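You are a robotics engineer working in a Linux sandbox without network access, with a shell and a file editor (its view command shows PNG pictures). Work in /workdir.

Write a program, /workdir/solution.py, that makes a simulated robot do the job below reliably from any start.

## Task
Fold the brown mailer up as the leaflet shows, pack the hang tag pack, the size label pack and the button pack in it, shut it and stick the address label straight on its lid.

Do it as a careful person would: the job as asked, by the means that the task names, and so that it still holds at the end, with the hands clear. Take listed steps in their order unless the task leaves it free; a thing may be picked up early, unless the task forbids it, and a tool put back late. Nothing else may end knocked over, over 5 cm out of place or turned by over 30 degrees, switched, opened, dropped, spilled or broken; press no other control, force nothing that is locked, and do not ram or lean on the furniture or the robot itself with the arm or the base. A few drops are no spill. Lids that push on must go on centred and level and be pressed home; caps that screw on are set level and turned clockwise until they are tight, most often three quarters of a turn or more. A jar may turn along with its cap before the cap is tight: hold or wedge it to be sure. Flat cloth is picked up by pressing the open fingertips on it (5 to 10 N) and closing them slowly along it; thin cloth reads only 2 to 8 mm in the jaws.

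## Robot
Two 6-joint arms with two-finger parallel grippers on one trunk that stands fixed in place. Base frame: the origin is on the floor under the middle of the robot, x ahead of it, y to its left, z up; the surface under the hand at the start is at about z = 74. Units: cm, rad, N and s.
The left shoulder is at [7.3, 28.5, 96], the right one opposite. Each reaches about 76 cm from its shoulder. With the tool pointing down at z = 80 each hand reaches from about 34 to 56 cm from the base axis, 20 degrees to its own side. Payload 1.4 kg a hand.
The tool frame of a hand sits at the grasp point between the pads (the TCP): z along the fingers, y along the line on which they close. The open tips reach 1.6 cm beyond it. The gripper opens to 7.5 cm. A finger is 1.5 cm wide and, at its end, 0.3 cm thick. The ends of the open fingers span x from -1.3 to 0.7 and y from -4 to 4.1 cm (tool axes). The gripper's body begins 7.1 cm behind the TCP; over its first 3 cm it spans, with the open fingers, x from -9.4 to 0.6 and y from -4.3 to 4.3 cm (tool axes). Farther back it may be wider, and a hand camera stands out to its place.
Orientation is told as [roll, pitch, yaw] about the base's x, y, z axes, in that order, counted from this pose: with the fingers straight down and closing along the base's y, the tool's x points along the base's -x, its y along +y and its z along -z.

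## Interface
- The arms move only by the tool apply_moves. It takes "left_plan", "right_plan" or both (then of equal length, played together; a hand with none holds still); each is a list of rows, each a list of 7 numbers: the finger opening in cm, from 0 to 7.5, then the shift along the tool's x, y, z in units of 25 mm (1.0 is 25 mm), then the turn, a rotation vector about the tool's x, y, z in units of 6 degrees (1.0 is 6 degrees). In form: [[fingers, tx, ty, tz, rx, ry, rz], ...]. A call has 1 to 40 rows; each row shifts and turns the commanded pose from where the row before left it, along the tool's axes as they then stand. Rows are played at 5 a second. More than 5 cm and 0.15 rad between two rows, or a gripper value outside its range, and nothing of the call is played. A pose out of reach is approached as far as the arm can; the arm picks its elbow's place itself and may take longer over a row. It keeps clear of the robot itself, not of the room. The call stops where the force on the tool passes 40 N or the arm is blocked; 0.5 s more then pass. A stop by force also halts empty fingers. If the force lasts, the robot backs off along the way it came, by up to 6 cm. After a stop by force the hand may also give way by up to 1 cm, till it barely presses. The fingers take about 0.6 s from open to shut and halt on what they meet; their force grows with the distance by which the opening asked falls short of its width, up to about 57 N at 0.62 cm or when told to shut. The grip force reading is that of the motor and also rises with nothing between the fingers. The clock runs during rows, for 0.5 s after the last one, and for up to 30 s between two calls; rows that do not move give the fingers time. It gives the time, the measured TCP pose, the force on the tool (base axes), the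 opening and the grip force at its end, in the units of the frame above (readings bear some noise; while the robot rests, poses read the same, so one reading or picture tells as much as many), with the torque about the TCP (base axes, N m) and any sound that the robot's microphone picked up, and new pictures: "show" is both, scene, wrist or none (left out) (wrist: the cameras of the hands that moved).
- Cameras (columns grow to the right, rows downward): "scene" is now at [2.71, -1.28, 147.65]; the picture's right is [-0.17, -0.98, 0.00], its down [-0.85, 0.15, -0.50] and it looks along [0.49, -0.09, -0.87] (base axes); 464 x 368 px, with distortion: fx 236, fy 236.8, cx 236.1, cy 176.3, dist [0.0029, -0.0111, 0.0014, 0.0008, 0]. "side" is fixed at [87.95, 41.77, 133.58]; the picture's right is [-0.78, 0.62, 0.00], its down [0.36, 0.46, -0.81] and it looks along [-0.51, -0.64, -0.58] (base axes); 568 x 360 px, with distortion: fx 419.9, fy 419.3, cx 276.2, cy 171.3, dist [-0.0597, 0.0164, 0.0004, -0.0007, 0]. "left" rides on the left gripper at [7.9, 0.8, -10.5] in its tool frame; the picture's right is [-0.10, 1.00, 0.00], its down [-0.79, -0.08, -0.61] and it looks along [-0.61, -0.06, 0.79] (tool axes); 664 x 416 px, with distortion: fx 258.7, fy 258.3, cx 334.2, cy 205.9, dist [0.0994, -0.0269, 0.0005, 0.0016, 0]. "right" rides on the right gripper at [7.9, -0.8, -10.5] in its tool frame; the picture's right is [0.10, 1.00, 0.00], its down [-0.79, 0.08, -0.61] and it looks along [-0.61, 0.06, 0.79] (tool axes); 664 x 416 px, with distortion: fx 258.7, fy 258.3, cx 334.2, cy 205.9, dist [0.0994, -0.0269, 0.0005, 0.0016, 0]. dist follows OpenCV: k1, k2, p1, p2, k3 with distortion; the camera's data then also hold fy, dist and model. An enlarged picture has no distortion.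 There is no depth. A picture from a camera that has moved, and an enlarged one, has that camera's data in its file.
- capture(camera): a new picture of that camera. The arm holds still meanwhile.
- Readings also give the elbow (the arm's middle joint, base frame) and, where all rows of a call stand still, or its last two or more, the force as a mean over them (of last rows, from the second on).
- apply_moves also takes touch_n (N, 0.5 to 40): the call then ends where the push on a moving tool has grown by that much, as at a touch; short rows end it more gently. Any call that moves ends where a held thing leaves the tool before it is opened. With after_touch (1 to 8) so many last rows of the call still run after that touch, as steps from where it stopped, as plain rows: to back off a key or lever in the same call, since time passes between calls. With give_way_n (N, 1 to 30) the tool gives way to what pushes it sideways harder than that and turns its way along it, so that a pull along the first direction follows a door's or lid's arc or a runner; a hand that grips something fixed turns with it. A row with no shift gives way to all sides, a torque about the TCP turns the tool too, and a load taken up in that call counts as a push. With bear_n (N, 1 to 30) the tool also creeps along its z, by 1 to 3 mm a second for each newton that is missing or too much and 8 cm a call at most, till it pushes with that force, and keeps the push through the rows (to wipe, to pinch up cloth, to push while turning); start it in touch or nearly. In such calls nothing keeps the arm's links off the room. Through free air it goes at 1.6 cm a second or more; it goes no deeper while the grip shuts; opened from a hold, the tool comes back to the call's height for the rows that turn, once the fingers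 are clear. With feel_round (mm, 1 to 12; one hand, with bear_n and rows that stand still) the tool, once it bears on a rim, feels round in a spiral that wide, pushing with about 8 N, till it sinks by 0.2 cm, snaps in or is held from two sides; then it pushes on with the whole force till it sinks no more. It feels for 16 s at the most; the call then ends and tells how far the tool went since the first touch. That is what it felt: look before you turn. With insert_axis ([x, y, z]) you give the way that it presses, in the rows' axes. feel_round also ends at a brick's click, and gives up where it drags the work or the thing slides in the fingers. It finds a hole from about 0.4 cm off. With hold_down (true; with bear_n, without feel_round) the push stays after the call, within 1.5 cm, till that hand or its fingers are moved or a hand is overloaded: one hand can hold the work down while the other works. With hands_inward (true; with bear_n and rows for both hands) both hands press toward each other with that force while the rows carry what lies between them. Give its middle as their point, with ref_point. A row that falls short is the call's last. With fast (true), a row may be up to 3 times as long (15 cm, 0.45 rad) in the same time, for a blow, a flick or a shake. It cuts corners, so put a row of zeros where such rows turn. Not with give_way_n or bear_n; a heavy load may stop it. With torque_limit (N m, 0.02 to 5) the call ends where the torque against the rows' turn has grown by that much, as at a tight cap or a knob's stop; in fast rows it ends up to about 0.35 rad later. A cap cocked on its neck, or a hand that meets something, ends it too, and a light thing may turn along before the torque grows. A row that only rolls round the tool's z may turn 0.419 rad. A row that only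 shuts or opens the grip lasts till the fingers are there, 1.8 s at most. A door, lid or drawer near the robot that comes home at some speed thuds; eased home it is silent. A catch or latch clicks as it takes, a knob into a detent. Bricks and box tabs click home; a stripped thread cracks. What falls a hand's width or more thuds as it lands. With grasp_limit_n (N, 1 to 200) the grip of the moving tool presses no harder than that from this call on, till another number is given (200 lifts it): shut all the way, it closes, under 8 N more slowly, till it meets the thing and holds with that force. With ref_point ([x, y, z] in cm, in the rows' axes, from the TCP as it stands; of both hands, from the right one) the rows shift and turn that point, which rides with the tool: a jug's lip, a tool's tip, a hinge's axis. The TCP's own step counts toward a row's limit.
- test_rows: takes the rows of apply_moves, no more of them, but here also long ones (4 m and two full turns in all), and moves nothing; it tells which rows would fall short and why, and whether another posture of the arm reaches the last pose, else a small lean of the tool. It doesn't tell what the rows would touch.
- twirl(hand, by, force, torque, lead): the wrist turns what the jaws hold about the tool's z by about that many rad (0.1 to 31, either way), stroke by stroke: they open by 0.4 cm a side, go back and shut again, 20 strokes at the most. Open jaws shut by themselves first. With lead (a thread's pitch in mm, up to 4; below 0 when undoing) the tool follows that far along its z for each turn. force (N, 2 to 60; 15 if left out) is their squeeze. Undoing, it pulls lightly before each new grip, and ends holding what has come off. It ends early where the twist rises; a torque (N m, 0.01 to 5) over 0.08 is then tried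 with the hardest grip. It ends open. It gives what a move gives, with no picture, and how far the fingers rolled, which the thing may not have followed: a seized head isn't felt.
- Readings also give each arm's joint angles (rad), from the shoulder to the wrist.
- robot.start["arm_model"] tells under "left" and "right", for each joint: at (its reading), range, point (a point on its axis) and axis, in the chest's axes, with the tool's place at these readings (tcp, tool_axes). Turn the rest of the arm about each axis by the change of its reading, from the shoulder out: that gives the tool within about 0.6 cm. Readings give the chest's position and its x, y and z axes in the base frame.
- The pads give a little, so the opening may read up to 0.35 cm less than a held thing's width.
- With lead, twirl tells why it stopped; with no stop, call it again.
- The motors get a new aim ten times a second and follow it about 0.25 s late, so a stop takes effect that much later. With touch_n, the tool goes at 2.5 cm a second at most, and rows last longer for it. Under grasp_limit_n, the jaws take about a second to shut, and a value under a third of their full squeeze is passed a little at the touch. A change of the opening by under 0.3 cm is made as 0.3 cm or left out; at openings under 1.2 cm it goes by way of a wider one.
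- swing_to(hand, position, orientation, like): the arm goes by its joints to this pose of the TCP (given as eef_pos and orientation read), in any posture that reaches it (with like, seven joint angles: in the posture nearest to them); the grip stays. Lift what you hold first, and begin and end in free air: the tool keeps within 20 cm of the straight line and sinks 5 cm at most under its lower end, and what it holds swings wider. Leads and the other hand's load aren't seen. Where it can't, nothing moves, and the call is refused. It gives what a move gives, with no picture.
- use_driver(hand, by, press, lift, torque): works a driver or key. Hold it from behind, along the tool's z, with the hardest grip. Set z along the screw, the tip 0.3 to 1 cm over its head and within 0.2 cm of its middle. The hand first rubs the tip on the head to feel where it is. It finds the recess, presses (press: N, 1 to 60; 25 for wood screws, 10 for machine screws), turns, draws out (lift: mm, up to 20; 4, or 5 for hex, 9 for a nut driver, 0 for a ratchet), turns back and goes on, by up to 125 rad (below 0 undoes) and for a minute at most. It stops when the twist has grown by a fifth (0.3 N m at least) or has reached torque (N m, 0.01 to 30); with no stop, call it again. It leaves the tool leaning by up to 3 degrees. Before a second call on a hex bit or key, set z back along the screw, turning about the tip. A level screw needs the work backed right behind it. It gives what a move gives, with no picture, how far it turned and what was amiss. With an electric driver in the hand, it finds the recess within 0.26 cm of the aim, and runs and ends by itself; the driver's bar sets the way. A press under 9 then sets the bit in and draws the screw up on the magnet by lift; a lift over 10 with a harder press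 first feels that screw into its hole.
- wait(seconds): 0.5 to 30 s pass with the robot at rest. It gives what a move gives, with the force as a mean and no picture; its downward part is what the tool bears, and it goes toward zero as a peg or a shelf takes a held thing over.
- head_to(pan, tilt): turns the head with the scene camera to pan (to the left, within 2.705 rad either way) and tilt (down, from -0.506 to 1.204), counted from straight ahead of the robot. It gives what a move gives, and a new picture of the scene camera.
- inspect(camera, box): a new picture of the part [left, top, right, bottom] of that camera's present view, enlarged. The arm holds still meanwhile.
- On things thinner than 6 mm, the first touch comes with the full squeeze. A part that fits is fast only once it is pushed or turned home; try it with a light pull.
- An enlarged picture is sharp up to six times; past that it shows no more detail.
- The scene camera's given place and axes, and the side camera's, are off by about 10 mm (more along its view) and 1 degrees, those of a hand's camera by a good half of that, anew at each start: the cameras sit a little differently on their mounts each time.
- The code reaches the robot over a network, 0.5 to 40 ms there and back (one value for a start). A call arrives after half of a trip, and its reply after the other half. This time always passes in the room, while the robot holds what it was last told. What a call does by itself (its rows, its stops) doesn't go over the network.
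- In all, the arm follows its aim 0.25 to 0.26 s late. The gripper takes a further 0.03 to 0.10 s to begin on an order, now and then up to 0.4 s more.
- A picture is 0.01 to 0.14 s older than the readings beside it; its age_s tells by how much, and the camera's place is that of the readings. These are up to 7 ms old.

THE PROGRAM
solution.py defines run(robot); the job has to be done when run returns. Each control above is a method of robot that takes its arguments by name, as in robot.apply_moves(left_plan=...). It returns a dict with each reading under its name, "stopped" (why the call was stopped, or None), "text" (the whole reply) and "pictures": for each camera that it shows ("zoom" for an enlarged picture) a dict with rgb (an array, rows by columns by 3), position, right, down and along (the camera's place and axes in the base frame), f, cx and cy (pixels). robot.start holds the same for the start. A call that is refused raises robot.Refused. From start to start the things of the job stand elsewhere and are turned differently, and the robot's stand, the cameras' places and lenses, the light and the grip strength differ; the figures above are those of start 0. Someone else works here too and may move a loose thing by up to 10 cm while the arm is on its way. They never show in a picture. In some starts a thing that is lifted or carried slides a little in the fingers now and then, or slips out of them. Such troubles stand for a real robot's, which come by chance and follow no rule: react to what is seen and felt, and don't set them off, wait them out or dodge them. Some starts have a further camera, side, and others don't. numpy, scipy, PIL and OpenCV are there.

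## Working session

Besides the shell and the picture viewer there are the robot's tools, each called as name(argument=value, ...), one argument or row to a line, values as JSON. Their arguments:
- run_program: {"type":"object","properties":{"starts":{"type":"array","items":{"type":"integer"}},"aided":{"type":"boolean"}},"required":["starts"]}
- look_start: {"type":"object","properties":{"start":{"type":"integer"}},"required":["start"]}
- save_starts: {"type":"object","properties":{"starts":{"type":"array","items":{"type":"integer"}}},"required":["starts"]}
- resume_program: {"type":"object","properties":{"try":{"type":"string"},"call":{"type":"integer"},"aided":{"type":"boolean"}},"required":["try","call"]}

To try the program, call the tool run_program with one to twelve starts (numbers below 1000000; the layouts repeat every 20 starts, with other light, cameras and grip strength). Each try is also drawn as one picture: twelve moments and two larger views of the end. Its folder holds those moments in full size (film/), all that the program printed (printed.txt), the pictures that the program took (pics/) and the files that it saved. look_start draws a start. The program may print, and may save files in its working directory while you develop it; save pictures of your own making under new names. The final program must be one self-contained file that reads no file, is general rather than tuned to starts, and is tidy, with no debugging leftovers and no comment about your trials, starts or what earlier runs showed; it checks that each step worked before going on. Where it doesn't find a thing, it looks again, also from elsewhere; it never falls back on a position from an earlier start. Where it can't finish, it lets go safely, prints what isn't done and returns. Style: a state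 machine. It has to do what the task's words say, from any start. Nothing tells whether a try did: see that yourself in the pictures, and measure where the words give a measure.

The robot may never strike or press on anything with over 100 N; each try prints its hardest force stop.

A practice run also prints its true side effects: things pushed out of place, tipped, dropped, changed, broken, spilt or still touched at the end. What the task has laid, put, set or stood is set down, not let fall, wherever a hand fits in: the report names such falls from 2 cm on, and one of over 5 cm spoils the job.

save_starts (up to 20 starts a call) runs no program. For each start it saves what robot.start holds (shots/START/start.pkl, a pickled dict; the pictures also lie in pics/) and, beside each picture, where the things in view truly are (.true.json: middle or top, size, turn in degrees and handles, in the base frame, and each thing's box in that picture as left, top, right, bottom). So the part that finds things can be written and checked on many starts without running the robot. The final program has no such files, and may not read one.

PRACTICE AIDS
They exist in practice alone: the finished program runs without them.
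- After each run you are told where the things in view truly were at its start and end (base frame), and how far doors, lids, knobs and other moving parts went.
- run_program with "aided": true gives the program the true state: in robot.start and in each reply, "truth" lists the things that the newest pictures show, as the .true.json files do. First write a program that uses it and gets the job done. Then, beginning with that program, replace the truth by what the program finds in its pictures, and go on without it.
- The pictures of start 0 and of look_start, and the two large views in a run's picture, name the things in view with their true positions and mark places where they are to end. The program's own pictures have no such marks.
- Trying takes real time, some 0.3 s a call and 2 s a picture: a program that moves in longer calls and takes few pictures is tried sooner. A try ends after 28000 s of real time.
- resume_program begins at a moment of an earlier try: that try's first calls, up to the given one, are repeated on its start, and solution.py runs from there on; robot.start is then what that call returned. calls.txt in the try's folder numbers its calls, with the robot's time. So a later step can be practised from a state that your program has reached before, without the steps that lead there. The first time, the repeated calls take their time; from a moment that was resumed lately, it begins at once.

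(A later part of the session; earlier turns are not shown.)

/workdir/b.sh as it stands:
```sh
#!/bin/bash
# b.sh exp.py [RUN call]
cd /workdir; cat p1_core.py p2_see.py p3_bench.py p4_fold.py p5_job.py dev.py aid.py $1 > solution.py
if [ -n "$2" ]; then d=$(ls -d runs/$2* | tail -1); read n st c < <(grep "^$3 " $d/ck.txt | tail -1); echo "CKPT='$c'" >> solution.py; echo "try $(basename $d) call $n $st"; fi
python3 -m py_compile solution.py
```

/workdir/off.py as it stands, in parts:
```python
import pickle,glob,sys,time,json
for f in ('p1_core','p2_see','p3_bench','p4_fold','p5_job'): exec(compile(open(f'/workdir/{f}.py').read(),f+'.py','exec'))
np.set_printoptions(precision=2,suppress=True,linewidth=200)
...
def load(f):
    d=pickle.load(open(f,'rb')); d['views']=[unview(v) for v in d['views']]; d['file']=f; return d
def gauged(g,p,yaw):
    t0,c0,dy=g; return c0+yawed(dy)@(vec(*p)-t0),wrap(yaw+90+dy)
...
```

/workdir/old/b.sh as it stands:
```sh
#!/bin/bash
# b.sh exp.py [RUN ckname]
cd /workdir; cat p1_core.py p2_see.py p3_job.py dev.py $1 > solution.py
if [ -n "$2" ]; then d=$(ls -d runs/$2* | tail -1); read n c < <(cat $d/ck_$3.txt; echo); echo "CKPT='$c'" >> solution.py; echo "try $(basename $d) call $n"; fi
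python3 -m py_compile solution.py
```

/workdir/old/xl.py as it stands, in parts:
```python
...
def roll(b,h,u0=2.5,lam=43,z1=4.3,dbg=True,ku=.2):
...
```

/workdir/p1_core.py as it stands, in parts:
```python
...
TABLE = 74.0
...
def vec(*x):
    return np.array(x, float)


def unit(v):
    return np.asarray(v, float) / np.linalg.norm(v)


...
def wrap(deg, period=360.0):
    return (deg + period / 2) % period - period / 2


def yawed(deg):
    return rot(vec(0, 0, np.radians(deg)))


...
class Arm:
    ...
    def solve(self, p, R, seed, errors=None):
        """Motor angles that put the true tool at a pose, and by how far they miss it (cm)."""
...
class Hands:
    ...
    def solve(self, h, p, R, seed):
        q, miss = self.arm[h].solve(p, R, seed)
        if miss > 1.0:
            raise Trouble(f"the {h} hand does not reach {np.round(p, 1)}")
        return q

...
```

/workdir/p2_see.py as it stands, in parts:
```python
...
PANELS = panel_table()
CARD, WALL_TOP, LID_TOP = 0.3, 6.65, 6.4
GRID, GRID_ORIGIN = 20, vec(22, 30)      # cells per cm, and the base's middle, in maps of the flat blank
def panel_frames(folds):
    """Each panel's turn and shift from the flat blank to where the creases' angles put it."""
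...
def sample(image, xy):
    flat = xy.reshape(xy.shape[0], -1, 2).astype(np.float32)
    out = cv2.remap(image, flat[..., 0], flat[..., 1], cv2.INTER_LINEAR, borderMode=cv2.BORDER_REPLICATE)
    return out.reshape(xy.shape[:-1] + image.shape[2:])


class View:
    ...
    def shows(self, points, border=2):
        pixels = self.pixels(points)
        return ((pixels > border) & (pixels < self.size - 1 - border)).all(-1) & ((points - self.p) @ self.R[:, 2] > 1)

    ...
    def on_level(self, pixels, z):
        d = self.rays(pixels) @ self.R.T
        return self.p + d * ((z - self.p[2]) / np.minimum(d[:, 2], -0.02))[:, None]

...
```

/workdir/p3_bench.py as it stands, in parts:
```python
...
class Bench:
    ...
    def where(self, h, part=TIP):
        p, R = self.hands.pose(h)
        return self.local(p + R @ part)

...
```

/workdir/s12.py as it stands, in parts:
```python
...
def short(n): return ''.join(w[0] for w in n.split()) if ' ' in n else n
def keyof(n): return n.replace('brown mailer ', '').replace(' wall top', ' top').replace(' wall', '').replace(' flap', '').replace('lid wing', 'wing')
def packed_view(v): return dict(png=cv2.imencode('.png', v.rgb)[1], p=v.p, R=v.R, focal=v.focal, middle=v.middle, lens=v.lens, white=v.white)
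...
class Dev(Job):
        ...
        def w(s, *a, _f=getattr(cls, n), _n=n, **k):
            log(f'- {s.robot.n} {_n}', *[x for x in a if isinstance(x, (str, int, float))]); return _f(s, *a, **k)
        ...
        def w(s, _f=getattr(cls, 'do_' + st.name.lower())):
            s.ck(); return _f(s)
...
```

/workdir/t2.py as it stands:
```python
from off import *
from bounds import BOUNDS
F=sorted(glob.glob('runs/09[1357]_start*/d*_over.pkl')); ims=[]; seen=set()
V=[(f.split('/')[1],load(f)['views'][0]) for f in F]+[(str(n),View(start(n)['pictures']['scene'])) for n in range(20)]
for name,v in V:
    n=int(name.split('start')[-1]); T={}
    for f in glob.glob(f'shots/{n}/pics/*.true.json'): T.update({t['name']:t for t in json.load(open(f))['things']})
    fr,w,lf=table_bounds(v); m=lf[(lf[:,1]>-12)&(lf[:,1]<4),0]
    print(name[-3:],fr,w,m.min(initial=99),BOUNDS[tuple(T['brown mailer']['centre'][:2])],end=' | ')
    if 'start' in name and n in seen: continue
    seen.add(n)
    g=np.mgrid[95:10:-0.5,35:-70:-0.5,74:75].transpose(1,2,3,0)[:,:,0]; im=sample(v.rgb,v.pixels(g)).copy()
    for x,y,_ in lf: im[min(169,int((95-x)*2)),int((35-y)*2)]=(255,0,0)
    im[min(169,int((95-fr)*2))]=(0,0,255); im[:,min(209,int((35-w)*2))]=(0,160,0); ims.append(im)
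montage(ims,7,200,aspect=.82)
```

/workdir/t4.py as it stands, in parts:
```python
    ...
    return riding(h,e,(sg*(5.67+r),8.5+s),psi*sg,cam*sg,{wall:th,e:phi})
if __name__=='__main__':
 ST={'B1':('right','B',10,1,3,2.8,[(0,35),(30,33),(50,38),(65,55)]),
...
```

View /workdir/v/m.png

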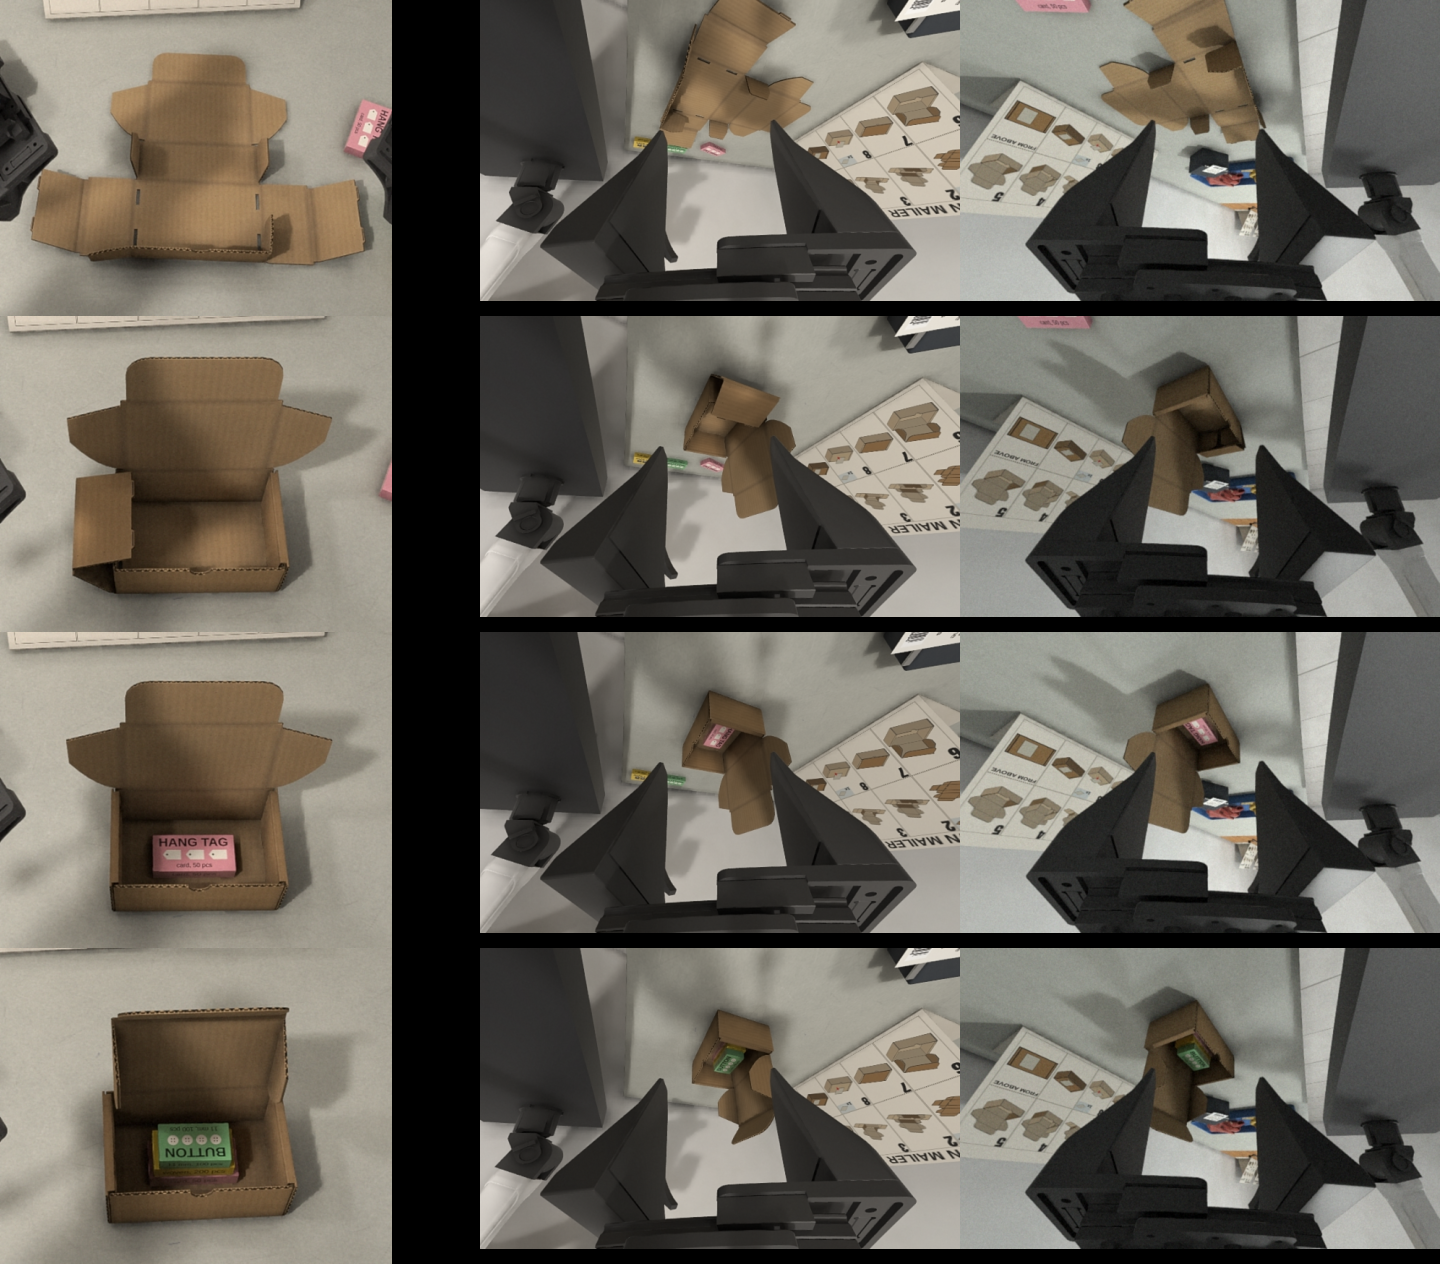

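```bash
cd /workdir
sed -i 's/p2_see.py p3_bench.py/p2_see.py p2b_track.py p3_bench.py/' b.sh; sed -i "s/'p2_see','p3_bench'/'p2_see','p2b_track','p3_bench'/" off.py
cat > p2b_track.py <<'E'


# ---------------------------------------------------------------- following the mailer as it is folded

NAMES = list(PANELS)
CREASE_RANGE = {"outer": (0, 96), "top": (0, 96), "back": (0, 100), "lid": (-15, 96), "ear": (-15, 110)}


def lineage(name):
    return [] if name == "base" else [name] + lineage(PANELS[name][0])


def rim_table():
    """Points along every panel's outline: its number, the point, the outward direction and whether the edge is a cut one."""
    rows = []
    for number, (*_, outline) in enumerate(PANELS.values()):
        corners = np.array(outline, np.float32)
        for a, b in zip(corners, np.roll(corners, 1, 0)):
            out = unit(vec(b[1] - a[1], a[0] - b[0]) + 1e-9)
            out *= -cv2.pointPolygonTest(corners, tuple((a + b) / 2 + 0.02 * out), False)
            count = round(np.linalg.norm(b - a) / RIM_STEP)
            rows += [(number, *(a + (b - a) * (k + 0.5) / count), CARD / 2, *out, 0) for k in range(count)]
    rows = np.array(rows)
    return rows[:, 0].astype(int), rows[:, 1:4], rows[:, 4:]


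def panel_map():
    """The panels' numbers all over the flat blank, and -1 off it."""
    numbers = np.full((60 * GRID, 60 * GRID), -1, np.int8)
    for number, (*_, outline) in enumerate(PANELS.values()):
        cv2.fillPoly(numbers, [np.round((np.array(outline) + GRID_ORIGIN) * GRID).astype(np.int32)], number)
    return numbers


RIM_STEP = 0.7
RIM_PANEL, RIM_POINT, RIM_OUT = rim_table()
PANEL_MAP = panel_map()
RIM_CUT = PANEL_MAP[tuple(((RIM_POINT + 0.12 * RIM_OUT)[:, 1::-1] * GRID + GRID_ORIGIN[::-1] * GRID).round().astype(int).T)] < 0
TURNS_WITH = np.array([[crease in lineage(name) for crease in NAMES] for name in NAMES])
CORNER_PANEL = np.concatenate([[k] * len(PANELS[name][3]) for k, name in enumerate(NAMES)])
CORNER_POINT = np.array([(u, v, CARD / 2) for *_, outline in PANELS.values() for u, v in outline])


class Shape:
    """The mailer in the room, given as x, y, yaw and every panel's crease angle."""

    def __init__(self, x):
        frames, B = panel_frames(dict(zip(NAMES, x[3:]))), yawed(x[2])
        self.centre = vec(x[0], x[1], TABLE)
        self.R, self.t = B @ np.array([frames[name][0] for name in NAMES]), np.array([frames[name][1] for name in NAMES]) @ B.T + self.centre
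        self.corners = self.placed(CORNER_PANEL, CORNER_POINT)

    def placed(self, panels, points):
        return np.einsum("nij,nj->ni", self.R[panels], points) + self.t[panels]

    def silhouette(self, view, shrink):
        pixels = np.round(((view.pixels(self.corners) + 0.5) / shrink - 0.5) * 16).astype(np.int32)
        mask = np.zeros((view.size[::-1] // shrink).astype(int), np.uint8)
        for k in range(len(NAMES)):
            cv2.fillPoly(mask, [pixels[CORNER_PANEL == k]], 1, shift=4)
        return mask

    def edges(self, view):
        """The rim points in view: their numbers, places, directions across the edge, lengths, and whether card lies behind."""
        R, points = self.R[RIM_PANEL], self.placed(RIM_PANEL, RIM_POINT)
        out, sight = np.einsum("nij,nj->ni", R, RIM_OUT), points - view.p
        distance = np.linalg.norm(sight, axis=1)
        across = np.cross(sight, np.cross(out, R[..., 2])) / distance[:, None]
        length = np.linalg.norm(across, axis=1)
        across *= (np.copysign(1, (across * out).sum(1)) / (length + 1e-9))[:, None]
        points += across * abs((across * R[..., 2]).sum(1))[:, None] * CARD / 2
        eye, rays = np.einsum("ki,kij->kj", view.p - self.t, self.R)[:, None], (points + 0.25 * across - view.p) @ self.R
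        far = (CARD / 2 - eye[..., 2]) / (rays[..., 2] + 1e-9)
        cells = np.clip((eye[..., :2] + far[..., None] * rays[..., :2] + GRID_ORIGIN) * GRID + 0.5, 0, 60 * GRID - 1).astype(int)
        hit = PANEL_MAP[cells[..., 1], cells[..., 0]] == np.arange(len(NAMES))[:, None]
        behind = (np.where(hit, far, np.inf).min(0) - 1) * distance
        seen = np.flatnonzero(((behind > 0.6) | (RIM_CUT & (behind > -0.2))) & view.shows(points, 4))
        return seen, points[seen], across[seen], length[seen] * RIM_STEP, np.isfinite(behind[seen])

    def motion(self, rim, points, across):
        """How far rim points move across their edges for each cm or degree."""
        pivots = self.placed(np.arange(len(NAMES)), np.array([(*PANELS[name][1], CARD / 2) for name in NAMES]))
        axes = np.einsum("kij,kj->ki", self.R, np.array([(*PANELS[name][2], 0) for name in NAMES]))
        creases = (np.cross(axes, points[:, None] - pivots) * across[:, None]).sum(2) * TURNS_WITH[RIM_PANEL[rim]]
        return np.c_[across[:, :2], np.radians(np.cross(points - self.centre, across)[:, 2]), np.radians(creases)]


class CardView:
    """A view as evidence of card: 1 on it, -1 on the table or the wall, 0 on whatever may cover it."""

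    def __init__(self, view):
        warm, off = view.tint[..., 0], view.tint[..., 1] - 0.44 * view.tint[..., 0]
        usual = np.median(view.light[(abs(view.tint) < 0.06).all(-1) & (view.light > np.median(view.light) - 0.2)])
        card = np.clip((warm - 0.2) / 0.1, -1, 1)
        coloured = np.clip((np.maximum(abs(off), warm - 0.55) - 0.06) / 0.04, 0, 1)
        dark = np.clip((usual - 0.65 - view.light) / 0.2, 0, 1) * (card < 0)
        self.view, self.card = view, (card * (1 - coloured) * (1 - dark)).astype(np.float32)
        self.small = cv2.resize(self.card, None, fx=0.25, fy=0.25, interpolation=cv2.INTER_AREA)
        self.both = np.dstack([self.card, view.light])

    def steps(self, points, across, inner, offsets):
        """How much the picture looks like an edge of card at these offsets (cm) from rim points."""
        first = self.view.pixels(points)
        per_cm = self.view.pixels(points + across) - first
        pixel = 1.3 * per_cm / (np.linalg.norm(per_cm, axis=1)[:, None] + 1e-9)
        middle = first[:, None] + offsets[:, None] * per_cm[:, None]
        inside, outside = sample(self.both, middle - pixel[:, None]), sample(self.both, middle + pixel[:, None])
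        contrast = abs(inside[..., 1] - outside[..., 1])
        on_card = np.clip(np.minimum(inside[..., 0], outside[..., 0]) + 0.7, 0, 1) * (np.maximum(inside[..., 0], outside[..., 0]) > 0.3)
        return np.where(inner[:, None], on_card * contrast / (contrast + 0.1), (inside[..., 0] - outside[..., 0]) / 2)

    def score(self, shape):
        _, points, across, length, inner = shape.edges(self.view)
        if not len(points):
            return 0.0
        cell = (4 * np.linalg.norm(shape.centre - self.view.p) / self.view.focal[0]) ** 2
        edges = self.steps(points, across, inner, vec(-0.15, 0, 0.15)).max(1)
        return (edges - 0.35) @ length + 0.3 * cell * self.small[shape.silhouette(self.view, 4) > 0].sum()


def shift_mailer(seen, x):
    """Slides and turns the mailer until its silhouette covers the card in one view."""
    view, padded, best = seen.view, np.pad(seen.small - 0.2 * (seen.small != 0), 36), (-np.inf,)
    for turn in range(-44, 45, 4):
        turned = x + turn * (np.arange(len(x)) == 2)
        mask = Shape(turned).silhouette(view, 4).astype(np.float32)
        score = cv2.matchTemplate(padded.astype(np.float32), mask - (cv2.dilate(mask, np.ones((7, 7))) - mask) / 2, cv2.TM_CCORR) / mask.sum()
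        best = max(best, (score.max() - abs(turn) / 2000, turn, *cv2.minMaxLoc(score)[3]))
    z = Shape(x).corners[:, 2].mean()
    moved = view.on_level(view.pixels(vec(x[0], x[1], z)) + 4 * (vec(*best[2:]) - 36), z)[0]
    return np.r_[moved[:2], x[2] + best[1], x[3:]]


def refine_mailer(views, x, spread, reaches):
    """Draws the mailer's edges onto those of the pictures; also gives the share of its silhouette that fits."""
    start, prior, share = x, np.diag(1 / spread ** 2), 0.0
    for reach in reaches:
        shape, offsets, rows = Shape(x), np.linspace(-reach, reach, 17), []
        for seen in views:
            rim, points, across, length, inner = shape.edges(seen.view)
            if len(rim):
                steps = seen.steps(points, across, inner, offsets)
                peaks = np.maximum(0, steps - 0.7 * steps.max(1)[:, None]) * np.exp(-(offsets / reach) ** 2)
                peaks *= abs(offsets - offsets[peaks.argmax(1), None]) < 0.25
                rows.append(np.c_[peaks @ offsets / (peaks.sum(1) + 1e-9), steps.max(1), length, inner, shape.motion(rim, points, across)])
        rows = np.vstack(rows)
        (miss, strength, length, inner), J, step = rows[:, :4].T, rows[:, 4:], 0 * x
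        for _ in range(3):
            weight = length * np.clip(strength - 0.25, 0, 1) / (1 + ((miss - J @ step) / (reach / 3)) ** 2) / 0.15 ** 2
            step = np.linalg.solve(J.T @ (J * weight[:, None]) + prior, J.T @ (weight * miss) + prior @ (start - x))
        x = x + step
        share = np.average((strength > 0.35) & (abs(miss) < 0.25), weights=length * (1 - inner) + 1e-9)
    return x, share


def track_mailer(views, guesses, changed):
    """The mailer's place and creases in these views, the first one the head's, and the share of its silhouette that fits.

    guesses are likely states, the likeliest first; the changed creases are tried at every angle.
    """
    views = [CardView(view) for view in views]
    spread = np.r_[3, 3, 10, [12 if name in changed else 4 for name in NAMES]]

    def score(x):
        shape = Shape(x)
        return sum(seen.score(shape) for seen in views) - 0.03 * np.minimum(abs(x - guesses[0])[3:], 60).sum()

    def fitted(x, *reaches):
        return refine_mailer(views, x, spread, reaches)[0]

    held = np.r_[spread[:3], [0.5] * len(NAMES)]
    kept = [refine_mailer(views, shift_mailer(views[0], shift_mailer(views[0], x)), held, (1.2, 0.7, 0.4))[0] for x in guesses]
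    for name in [name for name in NAMES[1:] if name in changed] * min(2, len(changed)):
        low, high = CREASE_RANGE.get(name.split()[-1], (0, 120))
        angles, peaks = np.arange(low, high + 1, 3), [(score(x), x) for x in kept]
        for x in kept:
            tried = np.where(np.arange(len(x)) == 3 + NAMES.index(name), angles[:, None], x)
            scores = np.r_[-np.inf, [score(x) for x in tried], -np.inf]
            peaks += [(s, x) for s, x, a, b in zip(scores[1:], tried, scores, scores[2:]) if s >= max(a, b)]
        kept, top = [], max(s for s, _ in peaks)
        for s, x in sorted(peaks, key=lambda peak: -peak[0]):
            if len(kept) < 3 and s > top - 25 and all(abs(x - other).max() > 7 for other in kept):
                kept.append(x)
        kept = [fitted(x, 0.6, 0.4) for x in kept]
    return max((refine_mailer(views, x, spread, (0.7, 0.5, 0.35, 0.35)) for x in kept), key=lambda fit: score(fit[0]))
E
cat > t3.py <<'E'
from off import *
from multiprocessing import Pool
def keyof(n): return n.replace('brown mailer ', '').replace(' wall top', ' top').replace(' wall', '').replace(' flap', '').replace('lid wing', 'wing')
def short(n): return ''.join(w[0] for w in n.split()) if ' ' in n else n
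def state(c,y,f): return np.r_[c[:2],y,[f[n] for n in NAMES]]
def truth(d):
    T=d['truth']; x=np.full(3+len(NAMES),np.nan)
    if 'brown mailer' in T: c,y=gauged(d['gauge'],T['brown mailer']['centre'],T['brown mailer']['yaw']); x[:3]=*c[:2],y
    for k,v in T.items():
        if 'now' in v and keyof(k) in PANELS: x[3+NAMES.index(keyof(k))]=v['now']
    return x
def draw(d,x,x2=None):
    ims=[]
    for v in d['views']:
        im=(255*(v.rgb/255.)**.7).astype(np.uint8); im=cv2.resize(im,None,fx=2,fy=2); _,p,a,l,inner=Shape(x).edges(v)
        for q,i in zip(v.pixels(p)*2+.5,inner): cv2.circle(im,tuple(q.round().astype(int)),2,(0,255,0) if i else (255,0,0),-1)
        if len(ims): im=im[:560,300:1100]
        ims.append(im)
    return ims
def one(a):
    f,prev=a; d=load(f); t=truth(d); g=state(d['centre'],d['yaw'],d['folds']); G=[g]
    if prev:
        p=pickle.load(open(prev,'rb')); tp=truth(p); G.append(np.where(np.isnan(tp),state(p['centre'],p['yaw'],p['folds']),tp))
        if abs(G[1]-g).max()<5: G.pop()
    t0=time.process_time(); x,sh=track_mailer(d['views'],G,d['changed']); return f,x,t,sh,time.process_time()-t0,d['changed'],g
def jobs(pat):
    J=[]
    for r in sorted(glob.glob(f'runs/{pat}')):
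        F=sorted(glob.glob(r+'/d*_look.pkl')); J+=list(zip(F,[None]+F[:-1]))
    return J
if __name__=='__main__':
    J=sum([jobs(p) for p in sys.argv[1].split(',')],[])[::int(sys.argv[2]) if len(sys.argv)>2 else 1]
    with Pool(2) as P: R=P.map(one,J,1)
    pickle.dump(R,open('v/track.pkl','wb')); L=['x','y','yaw']+[short(n) for n in NAMES]; tol=np.r_[.3,.3,1.2,[5]*len(NAMES)]
    E=np.array([x-t for f,x,t,*_ in R]); E[:,2]=wrap(E[:,2])
    for (f,x,t,sh,dt,ch,g),e in zip(R,E):
        if (abs(e)>tol).any() or sh<.6: print(f[5:-9].replace('_start','s'),'%.2f'%sh,' '.join(f'{L[i]}={x[i]:.1f}/{t[i]:.1f}' for i in np.flatnonzero(abs(e)>tol)),[short(c) for c in ch[:3]])
    import warnings; warnings.simplefilter('ignore')
    print(len(R),' '.join(f'{l}:{m:.2f}±{s:.2f}' for l,m,s in zip(L,np.nanmedian(E,0),np.nanpercentile(abs(E),80,0)))); print('cpu',np.percentile([r[4] for r in R],[50,90,100]),'share',np.percentile([r[3] for r in R],[0,10,50]))
E
export OMP_NUM_THREADS=1 OPENBLAS_NUM_THREADS=1; time python3 t3.py 097_start9
```

```text
multiprocessing.pool.RemoteTraceback: 
"""
Traceback (most recent call last):
  File "/workdir/t3.py", line 25, in one
    t0=time.process_time(); x,sh=track_mailer(d['views'],G,d['changed']); return f,x,t,sh,time.process_time()-t0,d['changed'],g
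                                 ~~~~~~~~~~~~^^^^^^^^^^^^^^^^^^^^^^^^^^^
  File "p2b_track.py", line 185, in track_mailer
    return max((refine_mailer(views, x, spread, (0.7, 0.5, 0.35, 0.35)) for x in kept), key=lambda fit: score(fit[0]))
  File "p2b_track.py", line 185, in <lambda>
    return max((refine_mailer(views, x, spread, (0.7, 0.5, 0.35, 0.35)) for x in kept), key=lambda fit: score(fit[0]))
                                                                                                        ~~~~~^^^^^^^^
  File "p2b_track.py", line 166, in score
    return sum(seen.score(shape) for seen in views) - 0.03 * np.minimum(abs(x - guesses[0])[3:], 60).sum()
           ~~~^^^^^^^^^^^^^^^^^^^^^^^^^^^^^^^^^^^^^
  File "p2b_track.py", line 166, in <genexpr>
    return sum(seen.score(shape) for seen in views) - 0.03 * np.minimum(abs(x - guesses[0])[3:], 60).sum()
               ~~~~~~~~~~^^^^^^^
  File "p2b_track.py", line 118, in score
    return (edges - 0.35) @ length + 0.3 * cell * self.small[shape.silhouette(self.view, 4) > 0].sum()
                                                  ~~~~~~~~~~^^^^^^^^^^^^^^^^^^^^^^^^^^^^^^^^^^^^
IndexError: boolean index did not match indexed array along axis 0; size of axis is 94 but size of corresponding boolean axis is 93
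"""

The above exception was the direct cause of the following exception:

Traceback (most recent call last):
  File "/workdir/t3.py", line 33, in <module>
    with Pool(2) as P: R=P.map(one,J,1)
                         ~~~~~^^^^^^^^^
IndexError: boolean index did not match indexed array along axis 0; size of axis is 94 but size of corresponding boolean axis is 93

real	0m5.365s
user	0m9.732s
sys	0m0.240s
```

```bash
cd /workdir && ls && wc -l p*.py dev.py aid.py
```

```text
Z.pkl
__pycache__
aid.py
b.sh
bounds.py
chk.py
ck2.py
design.py
dev.py
dry.py
e1.py
e2.py
e3.py
e4.py
e5.py
e6.py
gen.py
geom.py
kin.py
lg.py
lib.py
mk.sh
mon.py
off.py
old
outl.pkl
p1_core.py
p2_see.py
p2b_track.py
p3_bench.py
p4_fold.py
p5_job.py
pics
poses.py
runs
s12.py
shots
sil.py
solution.py
start0
t.py
t1.py
t2.py
t3.py
t4.py
t5.py
tab.py
topv.py
v
v0.py
v1.py
x.py
x2.py
x_gather.py
   356 p1_core.py
   284 p2_see.py
   185 p2b_track.py
   244 p3_bench.py
   418 p4_fold.py
   475 p5_job.py
     1 poses.py
    55 dev.py
    80 aid.py
  2098 total
```

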